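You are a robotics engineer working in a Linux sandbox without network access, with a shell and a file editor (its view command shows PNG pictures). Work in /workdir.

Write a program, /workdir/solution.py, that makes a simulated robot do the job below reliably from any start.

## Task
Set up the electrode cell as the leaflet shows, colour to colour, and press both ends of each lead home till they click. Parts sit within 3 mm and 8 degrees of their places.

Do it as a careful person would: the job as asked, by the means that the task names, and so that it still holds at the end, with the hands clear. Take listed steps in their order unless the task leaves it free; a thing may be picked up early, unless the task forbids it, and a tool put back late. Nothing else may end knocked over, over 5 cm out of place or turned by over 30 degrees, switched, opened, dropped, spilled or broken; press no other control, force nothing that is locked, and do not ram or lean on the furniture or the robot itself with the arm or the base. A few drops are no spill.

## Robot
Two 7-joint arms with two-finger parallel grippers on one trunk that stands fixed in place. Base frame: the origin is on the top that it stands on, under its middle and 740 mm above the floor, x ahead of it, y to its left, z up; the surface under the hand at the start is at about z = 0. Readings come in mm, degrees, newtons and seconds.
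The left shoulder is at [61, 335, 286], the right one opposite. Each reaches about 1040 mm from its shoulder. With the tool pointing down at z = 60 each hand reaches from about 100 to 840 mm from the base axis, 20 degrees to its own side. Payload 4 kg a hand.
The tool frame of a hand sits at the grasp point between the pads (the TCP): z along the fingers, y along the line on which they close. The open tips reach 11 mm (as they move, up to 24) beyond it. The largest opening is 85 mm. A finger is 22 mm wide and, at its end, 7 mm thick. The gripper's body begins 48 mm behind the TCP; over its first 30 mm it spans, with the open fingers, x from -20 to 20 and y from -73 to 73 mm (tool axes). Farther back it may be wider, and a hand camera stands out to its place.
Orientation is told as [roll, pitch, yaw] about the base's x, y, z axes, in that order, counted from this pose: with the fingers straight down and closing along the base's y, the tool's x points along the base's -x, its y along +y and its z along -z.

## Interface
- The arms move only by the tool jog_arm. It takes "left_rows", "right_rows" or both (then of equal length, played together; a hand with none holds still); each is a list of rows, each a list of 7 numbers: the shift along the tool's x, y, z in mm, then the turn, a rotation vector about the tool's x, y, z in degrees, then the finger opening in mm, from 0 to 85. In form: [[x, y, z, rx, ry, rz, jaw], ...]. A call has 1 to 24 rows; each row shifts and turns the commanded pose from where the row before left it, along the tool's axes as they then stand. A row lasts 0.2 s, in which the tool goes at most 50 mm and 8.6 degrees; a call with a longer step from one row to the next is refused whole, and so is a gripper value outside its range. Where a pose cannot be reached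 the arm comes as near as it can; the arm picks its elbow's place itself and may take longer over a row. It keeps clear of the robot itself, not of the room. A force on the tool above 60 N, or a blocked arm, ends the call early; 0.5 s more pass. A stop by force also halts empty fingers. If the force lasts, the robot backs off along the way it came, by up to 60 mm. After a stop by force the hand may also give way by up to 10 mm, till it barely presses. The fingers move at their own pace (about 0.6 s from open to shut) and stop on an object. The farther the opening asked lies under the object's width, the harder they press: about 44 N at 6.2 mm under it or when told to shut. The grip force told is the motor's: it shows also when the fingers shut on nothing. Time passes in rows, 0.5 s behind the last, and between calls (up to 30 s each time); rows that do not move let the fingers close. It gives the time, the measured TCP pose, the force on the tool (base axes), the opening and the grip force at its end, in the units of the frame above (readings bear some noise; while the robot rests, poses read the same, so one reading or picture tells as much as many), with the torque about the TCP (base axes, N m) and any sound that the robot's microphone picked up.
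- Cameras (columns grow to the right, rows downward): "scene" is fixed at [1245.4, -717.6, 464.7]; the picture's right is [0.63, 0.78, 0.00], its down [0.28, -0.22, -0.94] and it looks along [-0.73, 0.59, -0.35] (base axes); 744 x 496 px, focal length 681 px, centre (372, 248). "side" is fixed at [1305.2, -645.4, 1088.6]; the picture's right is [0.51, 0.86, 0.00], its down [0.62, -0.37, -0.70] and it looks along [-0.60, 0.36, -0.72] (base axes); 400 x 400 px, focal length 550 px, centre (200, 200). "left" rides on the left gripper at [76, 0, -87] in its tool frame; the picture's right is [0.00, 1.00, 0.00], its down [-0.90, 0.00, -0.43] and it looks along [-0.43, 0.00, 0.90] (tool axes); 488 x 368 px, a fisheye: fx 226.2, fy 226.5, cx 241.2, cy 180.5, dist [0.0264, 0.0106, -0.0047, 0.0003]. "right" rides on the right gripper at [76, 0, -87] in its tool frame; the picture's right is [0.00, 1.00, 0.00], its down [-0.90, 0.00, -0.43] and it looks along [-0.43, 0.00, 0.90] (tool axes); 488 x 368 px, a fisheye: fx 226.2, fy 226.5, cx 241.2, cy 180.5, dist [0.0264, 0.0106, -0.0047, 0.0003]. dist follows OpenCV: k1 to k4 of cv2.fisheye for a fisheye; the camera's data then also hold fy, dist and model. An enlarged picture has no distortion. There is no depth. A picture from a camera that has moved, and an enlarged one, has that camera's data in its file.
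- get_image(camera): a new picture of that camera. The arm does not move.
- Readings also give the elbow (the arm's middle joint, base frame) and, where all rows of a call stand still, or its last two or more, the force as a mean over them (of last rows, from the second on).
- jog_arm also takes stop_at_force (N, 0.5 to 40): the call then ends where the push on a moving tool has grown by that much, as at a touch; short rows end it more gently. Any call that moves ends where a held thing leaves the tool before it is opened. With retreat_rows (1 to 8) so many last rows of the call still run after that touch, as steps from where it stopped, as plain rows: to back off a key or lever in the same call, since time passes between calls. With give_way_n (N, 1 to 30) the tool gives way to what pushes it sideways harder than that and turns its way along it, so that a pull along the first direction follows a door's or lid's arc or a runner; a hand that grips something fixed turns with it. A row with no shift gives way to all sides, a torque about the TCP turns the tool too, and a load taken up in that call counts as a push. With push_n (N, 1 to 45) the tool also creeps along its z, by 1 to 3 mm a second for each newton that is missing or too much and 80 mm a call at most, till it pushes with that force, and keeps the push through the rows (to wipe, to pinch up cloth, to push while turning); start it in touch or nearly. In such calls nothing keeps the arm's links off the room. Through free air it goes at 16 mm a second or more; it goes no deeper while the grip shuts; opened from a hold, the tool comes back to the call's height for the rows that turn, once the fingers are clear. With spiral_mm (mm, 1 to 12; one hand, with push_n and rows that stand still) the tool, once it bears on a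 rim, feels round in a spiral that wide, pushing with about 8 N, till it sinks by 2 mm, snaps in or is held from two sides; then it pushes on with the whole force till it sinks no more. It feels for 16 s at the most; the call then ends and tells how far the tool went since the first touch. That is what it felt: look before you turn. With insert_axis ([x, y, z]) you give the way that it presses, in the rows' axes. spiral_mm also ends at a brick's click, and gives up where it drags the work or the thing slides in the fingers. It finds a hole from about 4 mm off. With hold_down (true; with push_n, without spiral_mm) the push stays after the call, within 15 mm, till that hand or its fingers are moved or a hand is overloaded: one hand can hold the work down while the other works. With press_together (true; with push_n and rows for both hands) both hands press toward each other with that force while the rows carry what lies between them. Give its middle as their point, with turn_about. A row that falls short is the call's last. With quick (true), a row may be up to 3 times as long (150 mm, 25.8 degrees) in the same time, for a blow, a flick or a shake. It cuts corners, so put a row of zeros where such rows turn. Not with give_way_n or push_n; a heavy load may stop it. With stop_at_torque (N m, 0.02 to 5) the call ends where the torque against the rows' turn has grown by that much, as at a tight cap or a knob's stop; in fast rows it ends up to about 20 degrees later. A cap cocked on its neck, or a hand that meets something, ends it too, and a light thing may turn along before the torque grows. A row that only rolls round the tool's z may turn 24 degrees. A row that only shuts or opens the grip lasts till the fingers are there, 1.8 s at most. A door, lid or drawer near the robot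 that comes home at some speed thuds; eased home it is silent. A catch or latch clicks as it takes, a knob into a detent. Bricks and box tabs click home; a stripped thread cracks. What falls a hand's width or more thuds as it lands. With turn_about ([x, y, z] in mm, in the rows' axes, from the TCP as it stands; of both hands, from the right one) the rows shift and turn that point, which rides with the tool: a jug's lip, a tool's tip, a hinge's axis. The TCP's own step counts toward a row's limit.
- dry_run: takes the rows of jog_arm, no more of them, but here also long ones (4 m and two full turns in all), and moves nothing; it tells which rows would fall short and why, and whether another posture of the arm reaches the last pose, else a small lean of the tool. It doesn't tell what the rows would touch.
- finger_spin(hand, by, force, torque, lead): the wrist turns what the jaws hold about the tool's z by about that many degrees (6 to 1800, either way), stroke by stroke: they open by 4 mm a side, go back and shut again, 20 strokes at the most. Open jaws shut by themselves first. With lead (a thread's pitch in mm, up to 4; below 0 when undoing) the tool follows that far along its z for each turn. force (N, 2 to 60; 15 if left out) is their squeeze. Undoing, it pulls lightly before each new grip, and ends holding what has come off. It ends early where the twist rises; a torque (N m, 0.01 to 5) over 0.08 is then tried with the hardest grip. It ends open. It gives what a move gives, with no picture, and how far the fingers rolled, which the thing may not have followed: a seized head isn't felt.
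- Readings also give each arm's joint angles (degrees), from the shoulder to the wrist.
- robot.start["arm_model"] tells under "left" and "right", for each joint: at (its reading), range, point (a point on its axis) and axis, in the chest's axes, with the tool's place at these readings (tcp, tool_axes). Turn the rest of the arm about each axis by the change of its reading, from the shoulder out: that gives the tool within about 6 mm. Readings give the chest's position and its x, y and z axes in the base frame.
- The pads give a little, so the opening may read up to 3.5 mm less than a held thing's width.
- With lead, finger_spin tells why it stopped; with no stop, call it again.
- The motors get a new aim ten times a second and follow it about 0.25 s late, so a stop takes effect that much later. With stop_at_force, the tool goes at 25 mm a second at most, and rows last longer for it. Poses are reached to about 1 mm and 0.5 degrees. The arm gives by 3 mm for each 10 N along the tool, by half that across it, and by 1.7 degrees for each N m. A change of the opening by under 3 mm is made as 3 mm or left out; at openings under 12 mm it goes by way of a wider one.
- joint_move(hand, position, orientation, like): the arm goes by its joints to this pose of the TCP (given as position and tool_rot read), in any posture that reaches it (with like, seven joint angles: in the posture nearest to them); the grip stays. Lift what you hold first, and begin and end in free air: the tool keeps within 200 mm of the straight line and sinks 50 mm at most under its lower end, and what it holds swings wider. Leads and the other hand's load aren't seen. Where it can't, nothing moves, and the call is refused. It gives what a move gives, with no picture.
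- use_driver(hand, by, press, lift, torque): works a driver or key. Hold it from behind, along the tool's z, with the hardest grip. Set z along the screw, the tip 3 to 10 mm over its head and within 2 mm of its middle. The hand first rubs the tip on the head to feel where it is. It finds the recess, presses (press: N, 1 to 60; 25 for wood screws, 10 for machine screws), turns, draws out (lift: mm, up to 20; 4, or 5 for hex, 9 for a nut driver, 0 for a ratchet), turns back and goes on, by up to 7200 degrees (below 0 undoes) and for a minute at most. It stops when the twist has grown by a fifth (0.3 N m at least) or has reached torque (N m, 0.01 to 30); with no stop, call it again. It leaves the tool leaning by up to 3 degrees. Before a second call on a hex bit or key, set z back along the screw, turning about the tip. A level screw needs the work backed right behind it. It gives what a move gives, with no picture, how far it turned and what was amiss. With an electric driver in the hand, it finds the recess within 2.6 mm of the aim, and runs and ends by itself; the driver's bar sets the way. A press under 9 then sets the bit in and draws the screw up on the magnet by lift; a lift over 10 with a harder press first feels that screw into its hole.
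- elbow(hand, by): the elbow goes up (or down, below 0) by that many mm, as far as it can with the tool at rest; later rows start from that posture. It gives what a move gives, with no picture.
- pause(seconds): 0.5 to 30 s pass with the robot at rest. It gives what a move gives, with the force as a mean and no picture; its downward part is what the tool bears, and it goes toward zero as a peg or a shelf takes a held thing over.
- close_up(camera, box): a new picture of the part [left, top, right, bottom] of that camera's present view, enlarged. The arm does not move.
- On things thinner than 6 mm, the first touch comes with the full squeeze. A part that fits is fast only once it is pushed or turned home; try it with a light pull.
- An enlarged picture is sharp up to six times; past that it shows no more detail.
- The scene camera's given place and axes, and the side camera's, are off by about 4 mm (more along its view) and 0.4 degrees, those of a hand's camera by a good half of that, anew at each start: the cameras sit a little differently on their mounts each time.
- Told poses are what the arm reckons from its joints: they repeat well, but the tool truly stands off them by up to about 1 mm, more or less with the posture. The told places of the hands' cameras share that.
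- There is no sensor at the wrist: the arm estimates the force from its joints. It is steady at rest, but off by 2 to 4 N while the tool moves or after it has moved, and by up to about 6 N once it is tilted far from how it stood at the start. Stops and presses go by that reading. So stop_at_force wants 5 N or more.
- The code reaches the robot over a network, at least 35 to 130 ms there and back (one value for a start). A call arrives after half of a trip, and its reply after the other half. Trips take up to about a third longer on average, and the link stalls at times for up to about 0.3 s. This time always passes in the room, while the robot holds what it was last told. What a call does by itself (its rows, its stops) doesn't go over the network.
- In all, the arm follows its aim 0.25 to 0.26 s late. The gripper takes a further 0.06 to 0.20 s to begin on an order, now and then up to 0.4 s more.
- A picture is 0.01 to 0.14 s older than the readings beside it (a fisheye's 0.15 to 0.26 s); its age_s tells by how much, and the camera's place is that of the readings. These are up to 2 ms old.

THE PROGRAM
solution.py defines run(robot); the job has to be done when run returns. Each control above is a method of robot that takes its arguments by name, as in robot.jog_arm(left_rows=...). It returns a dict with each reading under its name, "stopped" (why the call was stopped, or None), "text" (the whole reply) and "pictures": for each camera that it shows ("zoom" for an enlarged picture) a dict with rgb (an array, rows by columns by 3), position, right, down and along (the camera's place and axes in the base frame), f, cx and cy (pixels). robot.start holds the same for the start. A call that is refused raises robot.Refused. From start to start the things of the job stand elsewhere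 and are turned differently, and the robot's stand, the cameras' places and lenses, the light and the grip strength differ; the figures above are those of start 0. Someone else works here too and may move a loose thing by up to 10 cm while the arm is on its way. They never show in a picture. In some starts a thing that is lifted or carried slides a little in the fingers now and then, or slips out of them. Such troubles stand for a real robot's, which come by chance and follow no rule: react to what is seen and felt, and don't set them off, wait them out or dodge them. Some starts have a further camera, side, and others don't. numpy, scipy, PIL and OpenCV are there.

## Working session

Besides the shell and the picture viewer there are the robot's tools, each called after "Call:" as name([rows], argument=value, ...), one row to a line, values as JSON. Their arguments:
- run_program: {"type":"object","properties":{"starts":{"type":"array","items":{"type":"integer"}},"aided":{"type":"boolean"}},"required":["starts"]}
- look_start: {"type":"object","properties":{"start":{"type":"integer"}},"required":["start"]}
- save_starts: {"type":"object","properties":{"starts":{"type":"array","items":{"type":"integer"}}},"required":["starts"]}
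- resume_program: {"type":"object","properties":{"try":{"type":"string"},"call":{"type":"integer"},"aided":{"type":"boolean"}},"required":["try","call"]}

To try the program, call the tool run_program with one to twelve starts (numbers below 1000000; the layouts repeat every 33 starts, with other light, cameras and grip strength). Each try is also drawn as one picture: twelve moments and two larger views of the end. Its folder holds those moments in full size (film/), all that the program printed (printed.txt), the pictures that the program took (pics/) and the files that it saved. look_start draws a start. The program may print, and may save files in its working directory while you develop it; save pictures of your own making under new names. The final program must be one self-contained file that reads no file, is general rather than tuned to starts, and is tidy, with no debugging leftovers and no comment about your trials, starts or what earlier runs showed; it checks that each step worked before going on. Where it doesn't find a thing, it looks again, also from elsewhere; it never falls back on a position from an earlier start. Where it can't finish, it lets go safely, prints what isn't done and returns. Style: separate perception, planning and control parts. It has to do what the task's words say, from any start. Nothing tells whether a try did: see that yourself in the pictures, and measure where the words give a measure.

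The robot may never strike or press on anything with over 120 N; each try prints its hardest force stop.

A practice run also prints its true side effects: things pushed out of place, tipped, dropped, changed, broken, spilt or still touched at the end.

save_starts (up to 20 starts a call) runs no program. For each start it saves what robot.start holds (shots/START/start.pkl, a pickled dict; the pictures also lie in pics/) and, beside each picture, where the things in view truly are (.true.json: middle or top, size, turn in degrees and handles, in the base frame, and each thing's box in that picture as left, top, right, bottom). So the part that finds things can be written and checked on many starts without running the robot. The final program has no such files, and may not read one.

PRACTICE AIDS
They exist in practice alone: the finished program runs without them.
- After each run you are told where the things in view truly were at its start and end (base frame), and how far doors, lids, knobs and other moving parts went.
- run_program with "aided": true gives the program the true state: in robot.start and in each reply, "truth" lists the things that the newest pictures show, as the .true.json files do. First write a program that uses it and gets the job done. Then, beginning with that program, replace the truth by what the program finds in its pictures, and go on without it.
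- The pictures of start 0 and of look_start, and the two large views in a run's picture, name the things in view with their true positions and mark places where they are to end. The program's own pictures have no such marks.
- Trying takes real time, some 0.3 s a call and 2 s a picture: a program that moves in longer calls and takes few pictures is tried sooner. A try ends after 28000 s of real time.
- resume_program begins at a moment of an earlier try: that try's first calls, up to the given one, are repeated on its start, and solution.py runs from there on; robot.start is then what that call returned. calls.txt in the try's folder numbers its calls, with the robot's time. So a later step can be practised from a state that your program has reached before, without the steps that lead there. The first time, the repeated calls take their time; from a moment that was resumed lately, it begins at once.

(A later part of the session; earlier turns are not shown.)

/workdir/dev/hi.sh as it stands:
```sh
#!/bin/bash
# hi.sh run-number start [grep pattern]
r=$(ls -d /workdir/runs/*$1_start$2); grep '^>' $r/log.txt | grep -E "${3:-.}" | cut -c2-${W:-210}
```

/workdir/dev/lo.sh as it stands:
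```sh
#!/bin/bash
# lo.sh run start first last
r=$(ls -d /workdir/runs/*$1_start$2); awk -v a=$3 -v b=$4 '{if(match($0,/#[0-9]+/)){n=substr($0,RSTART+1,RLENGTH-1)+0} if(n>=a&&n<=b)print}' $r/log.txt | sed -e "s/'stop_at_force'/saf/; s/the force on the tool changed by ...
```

Call:
run_program(starts=[137,115,150,119,122,125,126,127,116,128,129,130], aided=true)

```text
start 137: the program ran to its end; ended at 1330 s after 814 calls; force stops 0; side effects: none; picture: runs/060_start137/film.png
truly, at the start (base frame, mm): glass cell middle [289.0, -285.0, 30.0], turned 67.0 degrees; stirring magnet middle [608.0, -213.0, 6.0], turned -109.0 degrees; cell lid middle [421.0, -255.0, 11.0], turned -99.0 degrees; green electrode middle [268.0, -156.0, 51.0], turned -19.0 degrees; red electrode middle [192.0, -130.0, 51.0], turned -19.0 degrees; blue electrode middle [305.0, -169.0, 51.0], turned -19.0 degrees; yellow gas tube middle [230.0, -143.0, 52.0], turned -19.0 degrees; green connector middle [734.0, -246.0, 7.0], turned 167.0 degrees; green plug middle [843.0, -203.0, 6.0], turned -91.0 degrees; red connector middle [655.0, -10.0, 8.0], turned -27.0 degrees; red plug middle [859.0, -147.0, 6.0], turned 96.0 degrees; blue connector middle [518.0, 28.0, 8.0], turned 86.0 degrees; blue plug middle [801.0, -18.0, 6.0], turned 96.0 degrees; leaflet middle [594.0, 219.0, 133.0], turned -1.0 degrees; electrode holder middle [249.0, -149.0, 27.0], turned -19.0 degrees; potentiostat middle [530.0, -118.0, 56.0], turned 0.0 degrees
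truly, at the end (base frame, mm): glass cell middle [455.0, -117.0, 65.0], turned 136.0 degrees; stirring magnet middle [455.0, -117.0, 45.0], turned -106.0 degrees; cell lid middle [455.0, -105.0, 98.0], turned -1.0 degrees; green electrode middle [441.0, -130.0, 106.0], turned -100.0 degrees; red electrode middle [468.0, -130.0, 106.0], turned -89.0 degrees; blue electrode middle [469.0, -104.0, 106.0], turned -39.0 degrees; yellow gas tube middle [442.0, -104.0, 107.0], turned -100.0 degrees; green connector middle [440.0, -133.0, 148.0], turned -106.0 degrees; green plug middle [558.0, -190.0, 48.0], turned -1.0 degrees; red connector middle [467.0, -133.0, 148.0], turned -111.0 degrees; red plug middle [600.0, -192.0, 48.0], turned -14.0 degrees; blue connector middle [473.0, -102.0, 148.0], turned 37.0 degrees; blue plug middle [642.0, -190.0, 48.0], turned 1.0 degrees; electrode holder middle [249.0, -149.0, 27.0], turned -19.0 degrees; green lead middle [526.0, -184.0, 65.0]; red lead middle [519.0, -221.0, 52.0]

start 115: the program ran to its end; ended at 2460 s after 1511 calls; force stops 0; side effects: none; picture: runs/060_start115/film.png
truly, at the start (base frame, mm): glass cell middle [276.0, -17.0, 30.0], turned 99.0 degrees; stirring magnet middle [428.0, 7.0, 6.0], turned 158.0 degrees; cell lid middle [478.0, -284.0, 11.0], turned 48.0 degrees; green electrode middle [267.0, -226.0, 51.0], turned 9.0 degrees; red electrode middle [188.0, -239.0, 51.0], turned 9.0 degrees; blue electrode middle [306.0, -219.0, 51.0], turned 9.0 degrees; yellow gas tube middle [227.0, -232.0, 52.0], turned 9.0 degrees; green connector middle [622.0, -16.0, 8.0], turned 152.0 degrees; green plug middle [714.0, -291.0, 6.0], turned -109.0 degrees; red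 connector middle [587.0, -324.0, 7.0], turned -156.0 degrees; red plug middle [811.0, -239.0, 6.0], turned 118.0 degrees; blue connector middle [481.0, 6.0, 8.0], turned 51.0 degrees; blue plug middle [733.0, -85.0, 6.0], turned 82.0 degrees; leaflet middle [480.0, 166.0, 133.0], turned -7.0 degrees; potentiostat middle [530.0, -118.0, 56.0], turned 0.0 degrees; blue lead middle [648.0, -50.0, 5.0]
truly, at the end (base frame, mm): glass cell middle [457.0, -120.0, 65.0], turned 110.0 degrees; stirring magnet middle [456.0, -119.0, 45.0], turned 125.0 degrees; cell lid middle [457.0, -108.0, 98.0], turned 0.0 degrees; green electrode middle [444.0, -134.0, 106.0], turned 82.0 degrees; red electrode middle [471.0, -133.0, 106.0], turned -103.0 degrees; blue electrode middle [471.0, -106.0, 106.0], turned -26.0 degrees; yellow gas tube middle [443.0, -107.0, 107.0], turned -78.0 degrees; green connector middle [442.0, -136.0, 148.0], turned -139.0 degrees; green plug middle [348.0, -321.0, 6.0], turned 100.0 degrees; red connector middle [535.0, -274.0, 11.0], turned -130.0 degrees; red plug middle [415.0, -149.0, 48.0], turned 48.0 degrees; blue connector middle [472.0, -103.0, 148.0], turned 63.0 degrees; blue plug middle [404.0, -281.0, 6.0], turned -31.0 degrees; green lead middle [463.0, -218.0, 46.0]; red lead middle [487.0, -173.0, 67.0]; potentiostat middle [531.0, -122.0, 56.0], turned -2.0 degrees
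EXC RuntimeError('dev limit')

start 150: the program ran to its end; ended at 1084 s after 769 calls; force stops 0; side effects: cell stirrer is still touched; picture: runs/060_start150/film.png
truly, at the start (base frame, mm): glass cell middle [654.0, -277.0, 30.0], turned 9.0 degrees; stirring magnet middle [745.0, -297.0, 6.0], turned 119.0 degrees; cell lid middle [380.0, -316.0, 11.0], turned 45.0 degrees; green electrode middle [297.0, -102.0, 51.0], turned -11.0 degrees; red electrode middle [219.0, -87.0, 51.0], turned -11.0 degrees; blue electrode middle [337.0, -109.0, 51.0], turned -11.0 degrees; yellow gas tube middle [258.0, -94.0, 52.0], turned -11.0 degrees; green connector middle [766.0, -80.0, 8.0], turned -115.0 degrees; green plug middle [796.0, -342.0, 6.0], turned -86.0 degrees; red connector middle [511.0, 23.0, 8.0], turned -165.0 degrees; red plug middle [768.0, -173.0, 6.0], turned 94.0 degrees; blue connector middle [784.0, -34.0, 8.0], turned 162.0 degrees; blue plug middle [894.0, 7.0, 6.0], turned 98.0 degrees; leaflet middle [484.0, 180.0, 133.0], turned -8.0 degrees; potentiostat middle [580.0, -118.0, 56.0], turned 0.0 degrees; electrode holder middle [278.0, -98.0, 27.0], turned -11.0 degrees
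truly, at the end (base frame, mm): glass cell middle [505.0, -117.0, 65.0], turned 39.0 degrees; stirring magnet middle [281.0, -200.0, 406.0], turned 168.0 degrees; cell lid middle [380.0, -316.0, 11.0], turned 45.0 degrees; green electrode middle [297.0, -102.0, 51.0], turned -11.0 degrees; red electrode middle [219.0, -87.0, 51.0], turned -11.0 degrees; blue electrode middle [337.0, -109.0, 51.0], turned -11.0 degrees; yellow gas tube middle [258.0, -94.0, 52.0], turned -11.0 degrees; green connector middle [766.0, -80.0, 8.0], turned -115.0 degrees; green plug middle [796.0, -342.0, 6.0], turned -86.0 degrees; red connector middle [511.0, 23.0, 8.0], turned -165.0 degrees; red plug middle [768.0, -173.0, 6.0], turned 94.0 degrees; blue connector middle [784.0, -34.0, 8.0], turned 162.0 degrees; blue plug middle [894.0, 7.0, 6.0], turned 98.0 degrees; electrode holder middle [278.0, -98.0, 27.0], turned -11.0 degrees
Given up: the magnet isn't found.
Not done: magnet, lid, yellow electrode, blue electrode, red electrode, green electrode, blue connector, green connector, red connector, blue plug, green plug, red plug

start 119: the program ran to its end; ended at 1572 s after 970 calls; force stops 0; side effects: none; picture: runs/060_start119/film.png
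truly, at the start (base frame, mm): glass cell middle [704.0, -305.0, 30.0], turned 83.0 degrees; stirring magnet middle [331.0, 61.0, 6.0], turned 32.0 degrees; cell lid middle [161.0, -298.0, 11.0], turned 169.0 degrees; green electrode middle [416.0, -249.0, 51.0], turned 3.0 degrees; red electrode middle [336.0, -254.0, 51.0], turned 3.0 degrees; blue electrode middle [456.0, -247.0, 51.0], turned 3.0 degrees; yellow gas tube middle [376.0, -251.0, 52.0], turned 3.0 degrees; green connector middle [580.0, -245.0, 8.0], turned 75.0 degrees; green plug middle [881.0, -250.0, 6.0], turned -81.0 degrees; red connector middle [790.0, -140.0, 8.0], turned 132.0 degrees; red plug middle [894.0, -98.0, 6.0], turned -90.0 degrees; blue connector middle [620.0, -333.0, 8.0], turned 138.0 degrees; blue plug middle [801.0, -66.0, 6.0], turned 74.0 degrees; electrode holder middle [396.0, -250.0, 27.0], turned 3.0 degrees; potentiostat middle [580.0, -118.0, 56.0], turned 0.0 degrees; leaflet middle [647.0, 207.0, 133.0], turned -6.0 degrees
truly, at the end (base frame, mm): glass cell middle [506.0, -118.0, 65.0], turned 124.0 degrees; stirring magnet middle [505.0, -117.0, 45.0], turned 55.0 degrees; cell lid middle [505.0, -106.0, 98.0], turned 2.0 degrees; green electrode middle [493.0, -132.0, 106.0], turned 76.0 degrees; red electrode middle [520.0, -131.0, 106.0], turned -81.0 degrees; blue electrode middle [518.0, -105.0, 106.0], turned 17.0 degrees; yellow gas tube middle [492.0, -104.0, 107.0], turned 58.0 degrees; green connector middle [492.0, -135.0, 148.0], turned -117.0 degrees; green plug middle [608.0, -189.0, 48.0], turned -173.0 degrees; red connector middle [523.0, -133.0, 148.0], turned -32.0 degrees; red plug middle [650.0, -189.0, 48.0], turned 180.0 degrees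; blue connector middle [516.0, -102.0, 148.0], turned 131.0 degrees; blue plug middle [692.0, -189.0, 48.0], turned 180.0 degrees; electrode holder middle [396.0, -250.0, 27.0], turned 3.0 degrees; blue lead middle [562.0, -174.0, 87.0]; red lead middle [540.0, -203.0, 59.0]

start 122: the program ran to its end; ended at 1973 s after 1294 calls; force stops 0; side effects: none; picture: runs/060_start122/film.png
truly, at the start (base frame, mm): glass cell middle [591.0, -6.0, 30.0], turned 173.0 degrees; stirring magnet middle [310.0, -343.0, 6.0], turned 50.0 degrees; cell lid middle [468.0, -288.0, 11.0], turned -2.0 degrees; green electrode middle [230.0, -86.0, 51.0], turned -36.0 degrees; red electrode middle [165.0, -40.0, 51.0], turned -36.0 degrees; blue electrode middle [263.0, -110.0, 51.0], turned -36.0 degrees; yellow gas tube middle [198.0, -63.0, 52.0], turned -36.0 degrees; green connector middle [734.0, -243.0, 9.0], turned 159.0 degrees; green plug middle [845.0, -208.0, 8.0], turned -141.0 degrees; red connector middle [576.0, -295.0, 7.0], turned 66.0 degrees; red plug middle [726.0, -155.0, 6.0], turned 100.0 degrees; blue connector middle [778.0, -384.0, 7.0], turned 119.0 degrees; blue plug middle [747.0, -58.0, 6.0], turned 104.0 degrees; leaflet middle [531.0, 201.0, 133.0], turned 0.0 degrees; potentiostat middle [530.0, -118.0, 56.0], turned 0.0 degrees; electrode holder middle [214.0, -75.0, 27.0], turned -36.0 degrees
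truly, at the end (base frame, mm): glass cell middle [456.0, -118.0, 65.0], turned 179.0 degrees; stirring magnet middle [455.0, -119.0, 45.0], turned -49.0 degrees; cell lid middle [456.0, -107.0, 98.0], turned 1.0 degrees; green electrode middle [442.0, -132.0, 106.0], turned -133.0 degrees; red electrode middle [469.0, -132.0, 106.0], turned -167.0 degrees; blue electrode middle [470.0, -105.0, 106.0], turned -112.0 degrees; yellow gas tube middle [442.0, -105.0, 107.0], turned -29.0 degrees; green connector middle [440.0, -134.0, 148.0], turned -136.0 degrees; green plug middle [558.0, -190.0, 48.0], turned 179.0 degrees; red connector middle [467.0, -134.0, 148.0], turned -144.0 degrees; red plug middle [600.0, -190.0, 48.0], turned -176.0 degrees; blue connector middle [473.0, -106.0, 148.0], turned -10.0 degrees; blue plug middle [642.0, -190.0, 48.0], turned 0.0 degrees; green lead middle [467.0, -222.0, 52.0]; electrode holder middle [214.0, -74.0, 27.0], turned -36.0 degrees; red lead middle [494.0, -224.0, 61.0]

start 125: the program ran to its end; ended at 2157 s after 1345 calls; force stops 0; side effects: none; picture: runs/060_start125/film.png
truly, at the start (base frame, mm): glass cell middle [616.0, -272.0, 30.0], turned 6.0 degrees; stirring magnet middle [263.0, -309.0, 6.0], turned 48.0 degrees; cell lid middle [310.0, -221.0, 11.0], turned 173.0 degrees; green electrode middle [228.0, -55.0, 51.0], turned 34.0 degrees; red electrode middle [161.0, -100.0, 51.0], turned 34.0 degrees; blue electrode middle [261.0, -33.0, 51.0], turned 34.0 degrees; yellow gas tube middle [195.0, -78.0, 52.0], turned 34.0 degrees; green connector middle [687.0, -296.0, 8.0], turned -34.0 degrees; green plug middle [844.0, -206.0, 6.0], turned -101.0 degrees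; red connector middle [438.0, -368.0, 7.0], turned -40.0 degrees; red plug middle [712.0, -269.0, 6.0], turned 85.0 degrees; blue connector middle [487.0, -267.0, 6.0], turned -121.0 degrees; blue plug middle [786.0, -110.0, 6.0], turned 72.0 degrees; leaflet middle [555.0, 194.0, 133.0], turned -17.0 degrees; potentiostat middle [530.0, -118.0, 56.0], turned 0.0 degrees; blue lead middle [645.0, -193.0, 2.0]
truly, at the end (base frame, mm): glass cell middle [455.0, -117.0, 65.0], turned 17.0 degrees; stirring magnet middle [455.0, -117.0, 45.0], turned 89.0 degrees; cell lid middle [455.0, -105.0, 98.0], turned 0.0 degrees; green electrode middle [441.0, -131.0, 106.0], turned 122.0 degrees; red electrode middle [468.0, -130.0, 106.0], turned -102.0 degrees; blue electrode middle [469.0, -104.0, 106.0], turned 13.0 degrees; yellow gas tube middle [441.0, -104.0, 107.0], turned -60.0 degrees; green connector middle [442.0, -133.0, 148.0], turned -55.0 degrees; green plug middle [539.0, -273.0, 6.0], turned -36.0 degrees; red connector middle [466.0, -133.0, 148.0], turned -124.0 degrees; red plug middle [639.0, -310.0, 6.0], turned 122.0 degrees; blue connector middle [480.0, -66.0, 49.0], turned 176.0 degrees; blue plug middle [423.0, -213.0, 6.0], turned 105.0 degrees; blue lead middle [433.0, -111.0, 73.0]; green lead middle [556.0, -193.0, 72.0]; red lead middle [521.0, -222.0, 42.0]
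Given up: the blue connector isn't in its seat.
Not done: blue connector, blue plug, green plug, red plug

start 126: the program ran to its end; ended at 2241 s after 1479 calls; force stops 0; side effects: green clip on the floor; green plug on the floor; picture: runs/060_start126/film.png
truly, at the start (base frame, mm): glass cell middle [476.0, -335.0, 30.0], turned -164.0 degrees; stirring magnet middle [499.0, -227.0, 6.0], turned 70.0 degrees; cell lid middle [78.0, -222.0, 11.0], turned -89.0 degrees; green electrode middle [257.0, -3.0, 51.0], turned 23.0 degrees; red electrode middle [183.0, -34.0, 51.0], turned 23.0 degrees; blue electrode middle [293.0, 13.0, 51.0], turned 23.0 degrees; yellow gas tube middle [220.0, -18.0, 52.0], turned 23.0 degrees; green connector middle [569.0, -244.0, 8.0], turned 166.0 degrees; green plug middle [870.0, -284.0, 6.0], turned -93.0 degrees; red connector middle [510.0, -26.0, 6.0], turned -118.0 degrees; red plug middle [801.0, -177.0, 6.0], turned -81.0 degrees; blue connector middle [697.0, -15.0, 7.0], turned 173.0 degrees; blue plug middle [736.0, -74.0, 6.0], turned 90.0 degrees; potentiostat middle [530.0, -118.0, 56.0], turned 0.0 degrees; green lead middle [737.0, -255.0, 4.0]; red lead middle [673.0, -83.0, 2.0]
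truly, at the end (base frame, mm): glass cell middle [456.0, -118.0, 65.0], turned -94.0 degrees; stirring magnet middle [455.0, -117.0, 45.0], turned 97.0 degrees; cell lid middle [456.0, -105.0, 98.0], turned 0.0 degrees; green electrode middle [443.0, -130.0, 106.0], turned -29.0 degrees; red electrode middle [469.0, -131.0, 106.0], turned 18.0 degrees; blue electrode middle [469.0, -104.0, 106.0], turned -2.0 degrees; yellow gas tube middle [442.0, -103.0, 107.0], turned -40.0 degrees; green connector middle [940.0, -1462.0, -727.0], turned 178.0 degrees; green plug middle [967.0, -1426.0, -734.0], turned -113.0 degrees; red connector middle [468.0, -129.0, 148.0], turned 142.0 degrees; red plug middle [520.0, -333.0, 6.0], turned 85.0 degrees; blue connector middle [466.0, -102.0, 148.0], turned 151.0 degrees; blue plug middle [427.0, -326.0, 6.0], turned 65.0 degrees; blue lead middle [397.0, -192.0, 50.0]; red lead middle [477.0, -207.0, 45.0]; electrode holder middle [238.0, -10.0, 27.0], turned 23.0 degrees
Given up: the green connector isn't found.
Not done: green connector, blue plug, green plug, red plug

start 127: the program ran to its end; ended at 1298 s after 795 calls; force stops 0; side effects: none; picture: runs/060_start127/film.png
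truly, at the start (base frame, mm): glass cell middle [521.0, 11.0, 30.0], turned 179.0 degrees; stirring magnet middle [604.0, -266.0, 6.0], turned -114.0 degrees; cell lid middle [198.0, -312.0, 11.0], turned -85.0 degrees; green electrode middle [239.0, -179.0, 51.0], turned -14.0 degrees; red electrode middle [162.0, -159.0, 51.0], turned -14.0 degrees; blue electrode middle [278.0, -189.0, 51.0], turned -14.0 degrees; yellow gas tube middle [201.0, -169.0, 52.0], turned -14.0 degrees; green connector middle [780.0, -268.0, 7.0], turned -78.0 degrees; green plug middle [918.0, -187.0, 6.0], turned 10.0 degrees; red connector middle [724.0, -145.0, 6.0], turned -135.0 degrees; red plug middle [844.0, -100.0, 6.0], turned -99.0 degrees; blue connector middle [735.0, -34.0, 7.0], turned 158.0 degrees; blue plug middle [843.0, 1.0, 6.0], turned 74.0 degrees; leaflet middle [504.0, 182.0, 133.0], turned 3.0 degrees; potentiostat middle [530.0, -118.0, 56.0], turned 0.0 degrees; electrode holder middle [220.0, -174.0, 27.0], turned -14.0 degrees
truly, at the end (base frame, mm): glass cell middle [455.0, -117.0, 65.0], turned -179.0 degrees; stirring magnet middle [454.0, -117.0, 45.0], turned -116.0 degrees; cell lid middle [455.0, -105.0, 98.0], turned -1.0 degrees; green electrode middle [441.0, -130.0, 106.0], turned -100.0 degrees; red electrode middle [468.0, -130.0, 106.0], turned -162.0 degrees; blue electrode middle [469.0, -104.0, 106.0], turned -37.0 degrees; yellow gas tube middle [442.0, -103.0, 107.0], turned 39.0 degrees; green connector middle [438.0, -129.0, 148.0], turned 170.0 degrees; green plug middle [558.0, -189.0, 48.0], turned 179.0 degrees; red connector middle [465.0, -131.0, 148.0], turned -157.0 degrees; red plug middle [600.0, -189.0, 48.0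], turned 179.0 degrees; blue connector middle [472.0, -102.0, 148.0], turned 59.0 degrees; blue plug middle [642.0, -190.0, 48.0], turned 179.0 degrees; green lead middle [475.0, -194.0, 57.0]; electrode holder middle [220.0, -174.0, 27.0], turned -14.0 degrees; red lead middle [507.0, -212.0, 53.0]

start 116: the program ran to its end; ended at 1439 s after 881 calls; force stops 0; side effects: none; picture: runs/060_start116/film.png
truly, at the start (base frame, mm): glass cell middle [469.0, -265.0, 30.0], turned -44.0 degrees; stirring magnet middle [391.0, -305.0, 6.0], turned -173.0 degrees; cell lid middle [216.0, -274.0, 11.0], turned 103.0 degrees; green electrode middle [265.0, -33.0, 51.0], turned 23.0 degrees; red electrode middle [191.0, -63.0, 51.0], turned 23.0 degrees; blue electrode middle [302.0, -17.0, 51.0], turned 23.0 degrees; yellow gas tube middle [228.0, -48.0, 52.0], turned 23.0 degrees; green connector middle [726.0, -247.0, 6.0], turned -154.0 degrees; green plug middle [844.0, -204.0, 7.0], turned -107.0 degrees; red connector middle [764.0, -90.0, 7.0], turned -138.0 degrees; red plug middle [774.0, -234.0, 6.0], turned 111.0 degrees; blue connector middle [572.0, -224.0, 6.0], turned -84.0 degrees; blue plug middle [844.0, -33.0, 6.0], turned 86.0 degrees; leaflet middle [610.0, 175.0, 133.0], turned -12.0 degrees; potentiostat middle [530.0, -118.0, 56.0], turned 0.0 degrees; electrode holder middle [247.0, -40.0, 27.0], turned 23.0 degrees
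truly, at the end (base frame, mm): glass cell middle [456.0, -118.0, 65.0], turned 29.0 degrees; stirring magnet middle [455.0, -118.0, 45.0], turned -134.0 degrees; cell lid middle [456.0, -106.0, 98.0], turned 2.0 degrees; green electrode middle [443.0, -131.0, 106.0], turned -47.0 degrees; red electrode middle [470.0, -130.0, 106.0], turned 35.0 degrees; blue electrode middle [469.0, -104.0, 106.0], turned -4.0 degrees; yellow gas tube middle [442.0, -105.0, 107.0], turned -46.0 degrees; green connector middle [441.0, -130.0, 148.0], turned 149.0 degrees; green plug middle [558.0, -190.0, 48.0], turned 179.0 degrees; red connector middle [467.0, -132.0, 147.0], turned -156.0 degrees; red plug middle [600.0, -190.0, 48.0], turned -179.0 degrees; blue connector middle [466.0, -103.0, 148.0], turned 148.0 degrees; blue plug middle [642.0, -190.0, 48.0], turned 1.0 degrees; red lead middle [476.0, -203.0, 62.0]; electrode holder middle [247.0, -40.0, 27.0], turned 23.0 degrees; green lead middle [485.0, -213.0, 52.0]

start 128: the program ran to its end; ended at 1186 s after 772 calls; force stops 0; side effects: none; picture: runs/060_start128/film.png
truly, at the start (base frame, mm): glass cell middle [199.0, -97.0, 30.0], turned 106.0 degrees; stirring magnet middle [262.0, -309.0, 6.0], turned 108.0 degrees; cell lid middle [181.0, -332.0, 11.0], turned -63.0 degrees; green electrode middle [279.0, -191.0, 51.0], turned 4.0 degrees; red electrode middle [199.0, -197.0, 51.0], turned 4.0 degrees; blue electrode middle [319.0, -188.0, 51.0], turned 4.0 degrees; yellow gas tube middle [239.0, -194.0, 52.0], turned 4.0 degrees; green connector middle [825.0, -18.0, 8.0], turned -75.0 degrees; green plug middle [908.0, -255.0, 6.0], turned -64.0 degrees; red connector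 middle [737.0, -160.0, 8.0], turned -2.0 degrees; red plug middle [799.0, -130.0, 6.0], turned -99.0 degrees; blue connector middle [689.0, -234.0, 8.0], turned 124.0 degrees; blue plug middle [833.0, -99.0, 6.0], turned 91.0 degrees; leaflet middle [552.0, 145.0, 133.0], turned -15.0 degrees; electrode holder middle [259.0, -192.0, 27.0], turned 4.0 degrees; potentiostat middle [530.0, -118.0, 56.0], turned 0.0 degrees
truly, at the end (base frame, mm): glass cell middle [456.0, -117.0, 65.0], turned 115.0 degrees; stirring magnet middle [455.0, -118.0, 45.0], turned 125.0 degrees; cell lid middle [455.0, -105.0, 98.0], turned 1.0 degrees; green electrode middle [442.0, -130.0, 106.0], turned 27.0 degrees; red electrode middle [469.0, -130.0, 106.0], turned -74.0 degrees; blue electrode middle [468.0, -104.0, 106.0], turned -38.0 degrees; yellow gas tube middle [442.0, -104.0, 107.0], turned -69.0 degrees; green connector middle [440.0, -132.0, 148.0], turned -116.0 degrees; green plug middle [558.0, -190.0, 48.0], turned 1.0 degrees; red connector middle [470.0, -134.0, 148.0], turned -81.0 degrees; red plug middle [600.0, -190.0, 48.0], turned 180.0 degrees; blue connector middle [470.0, -106.0, 148.0], turned -9.0 degrees; blue plug middle [642.0, -190.0, 48.0], turned -179.0 degrees; electrode holder middle [258.0, -191.0, 27.0], turned 4.0 degrees; blue lead middle [541.0, -180.0, 93.0]; green lead middle [507.0, -192.0, 61.0]

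start 129: the program ran to its end; ended at 973 s after 687 calls; force stops 0; side effects: cell stirrer is still touched; picture: runs/060_start129/film.png
truly, at the start (base frame, mm): glass cell middle [485.0, -298.0, 30.0], turned 149.0 degrees; stirring magnet middle [487.0, -218.0, 6.0], turned 28.0 degrees; cell lid middle [216.0, -206.0, 11.0], turned -17.0 degrees; green electrode middle [244.0, -27.0, 51.0], turned -3.0 degrees; red electrode middle [164.0, -23.0, 51.0], turned -3.0 degrees; blue electrode middle [284.0, -29.0, 51.0], turned -3.0 degrees; yellow gas tube middle [204.0, -25.0, 52.0], turned -3.0 degrees; green connector middle [637.0, -358.0, 6.0], turned -127.0 degrees; green plug middle [847.0, -256.0, 6.0], turned -81.0 degrees; red connector middle [676.0, 33.0, 7.0], turned -74.0 degrees; red plug middle [863.0, -144.0, 6.0], turned 101.0 degrees; blue connector middle [744.0, -139.0, 8.0], turned -145.0 degrees; blue plug middle [774.0, 20.0, 6.0], turned 127.0 degrees; potentiostat middle [530.0, -118.0, 56.0], turned 0.0 degrees; electrode holder middle [224.0, -26.0, 27.0], turned -3.0 degrees; leaflet middle [605.0, 211.0, 133.0], turned -14.0 degrees
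truly, at the end (base frame, mm): glass cell middle [456.0, -118.0, 65.0], turned 179.0 degrees; stirring magnet middle [289.0, -234.0, 406.0], turned -3.0 degrees; cell lid middle [216.0, -206.0, 11.0], turned -17.0 degrees; green electrode middle [244.0, -27.0, 51.0], turned -3.0 degrees; red electrode middle [164.0, -23.0, 51.0], turned -3.0 degrees; blue electrode middle [284.0, -29.0, 51.0], turned -3.0 degrees; yellow gas tube middle [204.0, -25.0, 52.0], turned -3.0 degrees; green connector middle [637.0, -358.0, 6.0], turned -127.0 degrees; green plug middle [847.0, -256.0, 6.0], turned -81.0 degrees; red connector middle [676.0, 33.0, 7.0], turned -74.0 degrees; red plug middle [863.0, -144.0, 6.0], turned 101.0 degrees; blue connector middle [744.0, -139.0, 8.0], turned -145.0 degrees; blue plug middle [774.0, 20.0, 6.0], turned 127.0 degrees
Given up: the magnet isn't found.
Not done: magnet, lid, yellow electrode, blue electrode, red electrode, green electrode, blue connector, green connector, red connector, blue plug, green plug, red plug

start 130: the program ran to its end; ended at 2111 s after 1339 calls; force stops 0; side effects: none; picture: runs/060_start130/film.png
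truly, at the start (base frame, mm): glass cell middle [667.0, -255.0, 30.0], turned 110.0 degrees; stirring magnet middle [607.0, -373.0, 6.0], turned -4.0 degrees; cell lid middle [410.0, -323.0, 11.0], turned -63.0 degrees; green electrode middle [297.0, -20.0, 51.0], turned -24.0 degrees; red electrode middle [224.0, 13.0, 51.0], turned -24.0 degrees; blue electrode middle [334.0, -37.0, 51.0], turned -24.0 degrees; yellow gas tube middle [261.0, -4.0, 52.0], turned -24.0 degrees; green connector middle [533.0, -244.0, 8.0], turned 19.0 degrees; green plug middle [808.0, -351.0, 6.0], turned -112.0 degrees; red connector middle [713.0, -61.0, 8.0], turned -33.0 degrees; red plug middle [823.0, -176.0, 6.0], turned 106.0 degrees; blue connector middle [597.0, 31.0, 8.0], turned 111.0 degrees; blue plug middle [791.0, 56.0, 6.0], turned 123.0 degrees; potentiostat middle [530.0, -118.0, 56.0], turned 0.0 degrees; leaflet middle [578.0, 195.0, 133.0], turned 0.0 degrees; electrode holder middle [279.0, -12.0, 27.0], turned -24.0 degrees
truly, at the end (base frame, mm): glass cell middle [456.0, -118.0, 65.0], turned 152.0 degrees; stirring magnet middle [457.0, -117.0, 45.0], turned 55.0 degrees; cell lid middle [456.0, -105.0, 98.0], turned 2.0 degrees; green electrode middle [444.0, -132.0, 106.0], turned -3.0 degrees; red electrode middle [471.0, -130.0, 106.0], turned -97.0 degrees; blue electrode middle [470.0, -103.0, 106.0], turned -17.0 degrees; yellow gas tube middle [443.0, -104.0, 107.0], turned -38.0 degrees; green connector middle [446.0, -136.0, 148.0], turned -87.0 degrees; green plug middle [558.0, -192.0, 48.0], turned -178.0 degrees; red connector middle [468.0, -132.0, 148.0], turned -136.0 degrees; red plug middle [600.0, -190.0, 48.0], turned -180.0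 degrees; blue connector middle [475.0, -103.0, 148.0], turned 6.0 degrees; blue plug middle [642.0, -193.0, 48.0], turned 172.0 degrees; green lead middle [525.0, -191.0, 89.0]; red lead middle [556.0, -193.0, 67.0]
```

```bash
cd /workdir; for s in 150 129; do echo == $s; W=190 dev/hi.sh 060 $s 'magnet' | head -14; done
```

```text
== 150
 sketch magnet [ 742.  -290.9    9.5]z[0.64, -0.77, 0.0]y-48.2 true#18 [745, -297, 6] y119 t0
 #92 inspect magnet = True [ 746.  -296.8   -0.7]z[0.0, -0.0, 1.0]y0.1 d[  4.   -6.  -10.2] true#92 [745, -297, 6] y119 t0 
 #92 plan_install magnet = Plan(1.7 tilt 0 G[ 0.   0.  28.9] to [ 505.7 -116.7   52.8]z[-0.0, -0.0, 1.0]y-20.1) 
  #96 refine magnet = True [ 746.  -296.3   -0.7]z[0.0, -0.0, 1.0]y0.0 d[0.  0.5 0. ] true#96 [745, -297, 6] y119 t0 
 #101 take magnet  
  #104 in_hand magnet = [ 0.1 -0.1 28.9]z[0.0, -0.0, -1.0]y-45.2 
  #113 let_go magnet  [ 505.5 -116.6   51.2]z[0.0, -0.0, 1.0]y-19.9  true#113 [505, -116, 108] y100 t0 
 #113 insert magnet = False 
 #116 check magnet = False [ 505.5 -116.6   51.2]z[0.0, -0.0, 1.0]y-19.9  true#116 [469, -96, 107] y135 t17 
#116 attempt magnet TROUBLE the magnet isn't in its seat true#116 [469, -96, 107] y135 t17
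 #119 check magnet = False [ 505.5 -116.6   51.2]z[0.0, -0.0, 1.0]y-19.9  true#119 [469, -96, 107] y135 t17 
 #119 inspect magnet TROUBLE there is no place to look from true#119 [469, -96, 107] y135 t17
 #128 inspect magnet = False 
 #134 inspect magnet = False 
== 129
 sketch magnet [ 490.7 -219.1   -0.1]z[-0.0, 0.0, 1.0]y0.0 true#18 [487, -218, 6] y28 t0
 #92 inspect magnet = True [ 488.7 -218.7   -0.1]z[-0.0, -0.0, 1.0]y-0.4 d[-2.   0.5 -0.1] true#92 [487, -218, 6] y28 t0 
 #92 plan_install magnet = Plan(1.0 tilt 0 G[ 0.   0.  28.9] to [ 457.  -117.5   52.6]z[-0.0, 0.0, 1.0]y0.3) 
  #96 refine magnet = True [ 488.6 -218.4   -0.1]z[-0.0, 0.0, 1.0]y-0.4 d[-0.2  0.3 -0. ] true#96 [487, -218, 6] y28 t0 
 #101 take magnet  
  #104 in_hand magnet = [-1.5  0.3 29.1]z[-0.01, 0.0, -1.0]y60.0 
  #113 let_go magnet  [ 457.1 -117.    53.3]z[0.0, -0.0, 1.0]y0.1  true#113 [457, -116, 109] y28 t0 
 #113 insert magnet = False 
 #116 check magnet = False [ 457.1 -117.    53.3]z[0.0, -0.0, 1.0]y0.1  true#116 [421, -137, 108] y-3 t17 
#116 attempt magnet TROUBLE the magnet isn't in its seat true#116 [421, -137, 108] y-3 t17
 #119 check magnet = False [ 457.1 -117.    53.3]z[0.0, -0.0, 1.0]y0.1  true#119 [416, -117, 108] y-33 t17 
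 #119 inspect magnet TROUBLE there is no place to look from true#119 [416, -117, 108] y-33 t17
 #128 inspect magnet = False 
 #131 inspect magnet = False 
```

```bash
cd /workdir && dev/lo.sh 060 150 98 118
```

```text
  #98 t150.2 r4 [745.7, -296.2, 48.2] [0, 0, 135] F [-0.3, 0.7, 0.5] o 29.3 {saf: 6.0} 
  #99 t152.6 r9 [746.0, -296.4, 28.3] [0, 0, 135] F [1.2, 0.5, 0.9] o 29.3 {saf: 6.0} 
  #100 t154.3 r1 [746.0, -296.4, 28.2] [0, 0, 135] F [1.1, 0.4, 1.0] o 18.8  
  #101 t155.9 r5 [745.9, -296.0, 53.4] [0, 0, 135] F [-0.1, 1.8, -0.2] o 18.8 {saf: 12} 
> #101 take magnet  
  #102 t158.6 r10 [504.6, -115.4, 143.2] [0, 0, 115] F [0.7, 3.1, -0.2] o 18.8  
>      share 0.52
>  #104 in_hand magnet = [ 0.1 -0.1 28.9]z[0.0, -0.0, -1.0]y-45.2 
  #105 t160.9 r2 [505.2, -115.7, 135.4] [0, 0, 115] F [1.7, 2.6, 2.1] o 18.8 {saf: 6.0} 
  #106 t161.9 r2 [504.9, -116.5, 130.6] [0, 0, 114] F [1.6, 2.7, 1.8] o 18.8 {saf: 6.0} 
  #107 t167.3 r24 [505.1, -116.6, 81.9] [0, 0, 115] F [0.6, 0.0, 1.4] o 18.8 {saf: 6.0} 
  #108 t168.1 r1 [505.3, -116.6, 80.1] [0, 0, 115] F [0.2, -0.5, 2.5] o 18.8 {saf: 6.0} 
  #109 t169.4 r1 [505.2, -116.7, 80.2] [0, 0, 115] F [0.1, -0.6, 2.1] o 18.8  
  #111 t171.9 r1 [505.2, -116.7, 80.1] [0, 0, 115] F [0.3, -0.5, 1.8] o 18.8  
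  #112 t173.1 r3 [505.1, -116.6, 100.8] [0, 0, 115] F [1.0, 1.3, -1.9] o 18.8  
  #113 t173.9 r1 [505.0, -116.2, 130.5] [0, 0, 115] F [2.7, 1.9, -0.4] o 18.8  
>  #113 let_go magnet  [ 505.5 -116.6   51.2]z[0.0, -0.0, 1.0]y-19.9  true#113 [505, -116, 108] y100 t0 
> #113 insert magnet = False 
  #114 t176.4 r9 [463.8, -92.5, 129.1] [0, 17, 150] F [-0.5, 2.6, -0.5] o 18.8  
>      share 0.88
> #116 check magnet = False [ 505.5 -116.6   51.2]z[0.0, -0.0, 1.0]y-19.9  true#116 [469, -96, 107] y135 t17 
>#116 attempt magnet TROUBLE the magnet isn't in its seat true#116 [469, -96, 107] y135 t17
  #117 t178.8 r1 [463.4, -92.3, 129.0] [0, 17, 150] F [-0.5, 2.5, -0.6] o 18.8  
>      share 0.88
```

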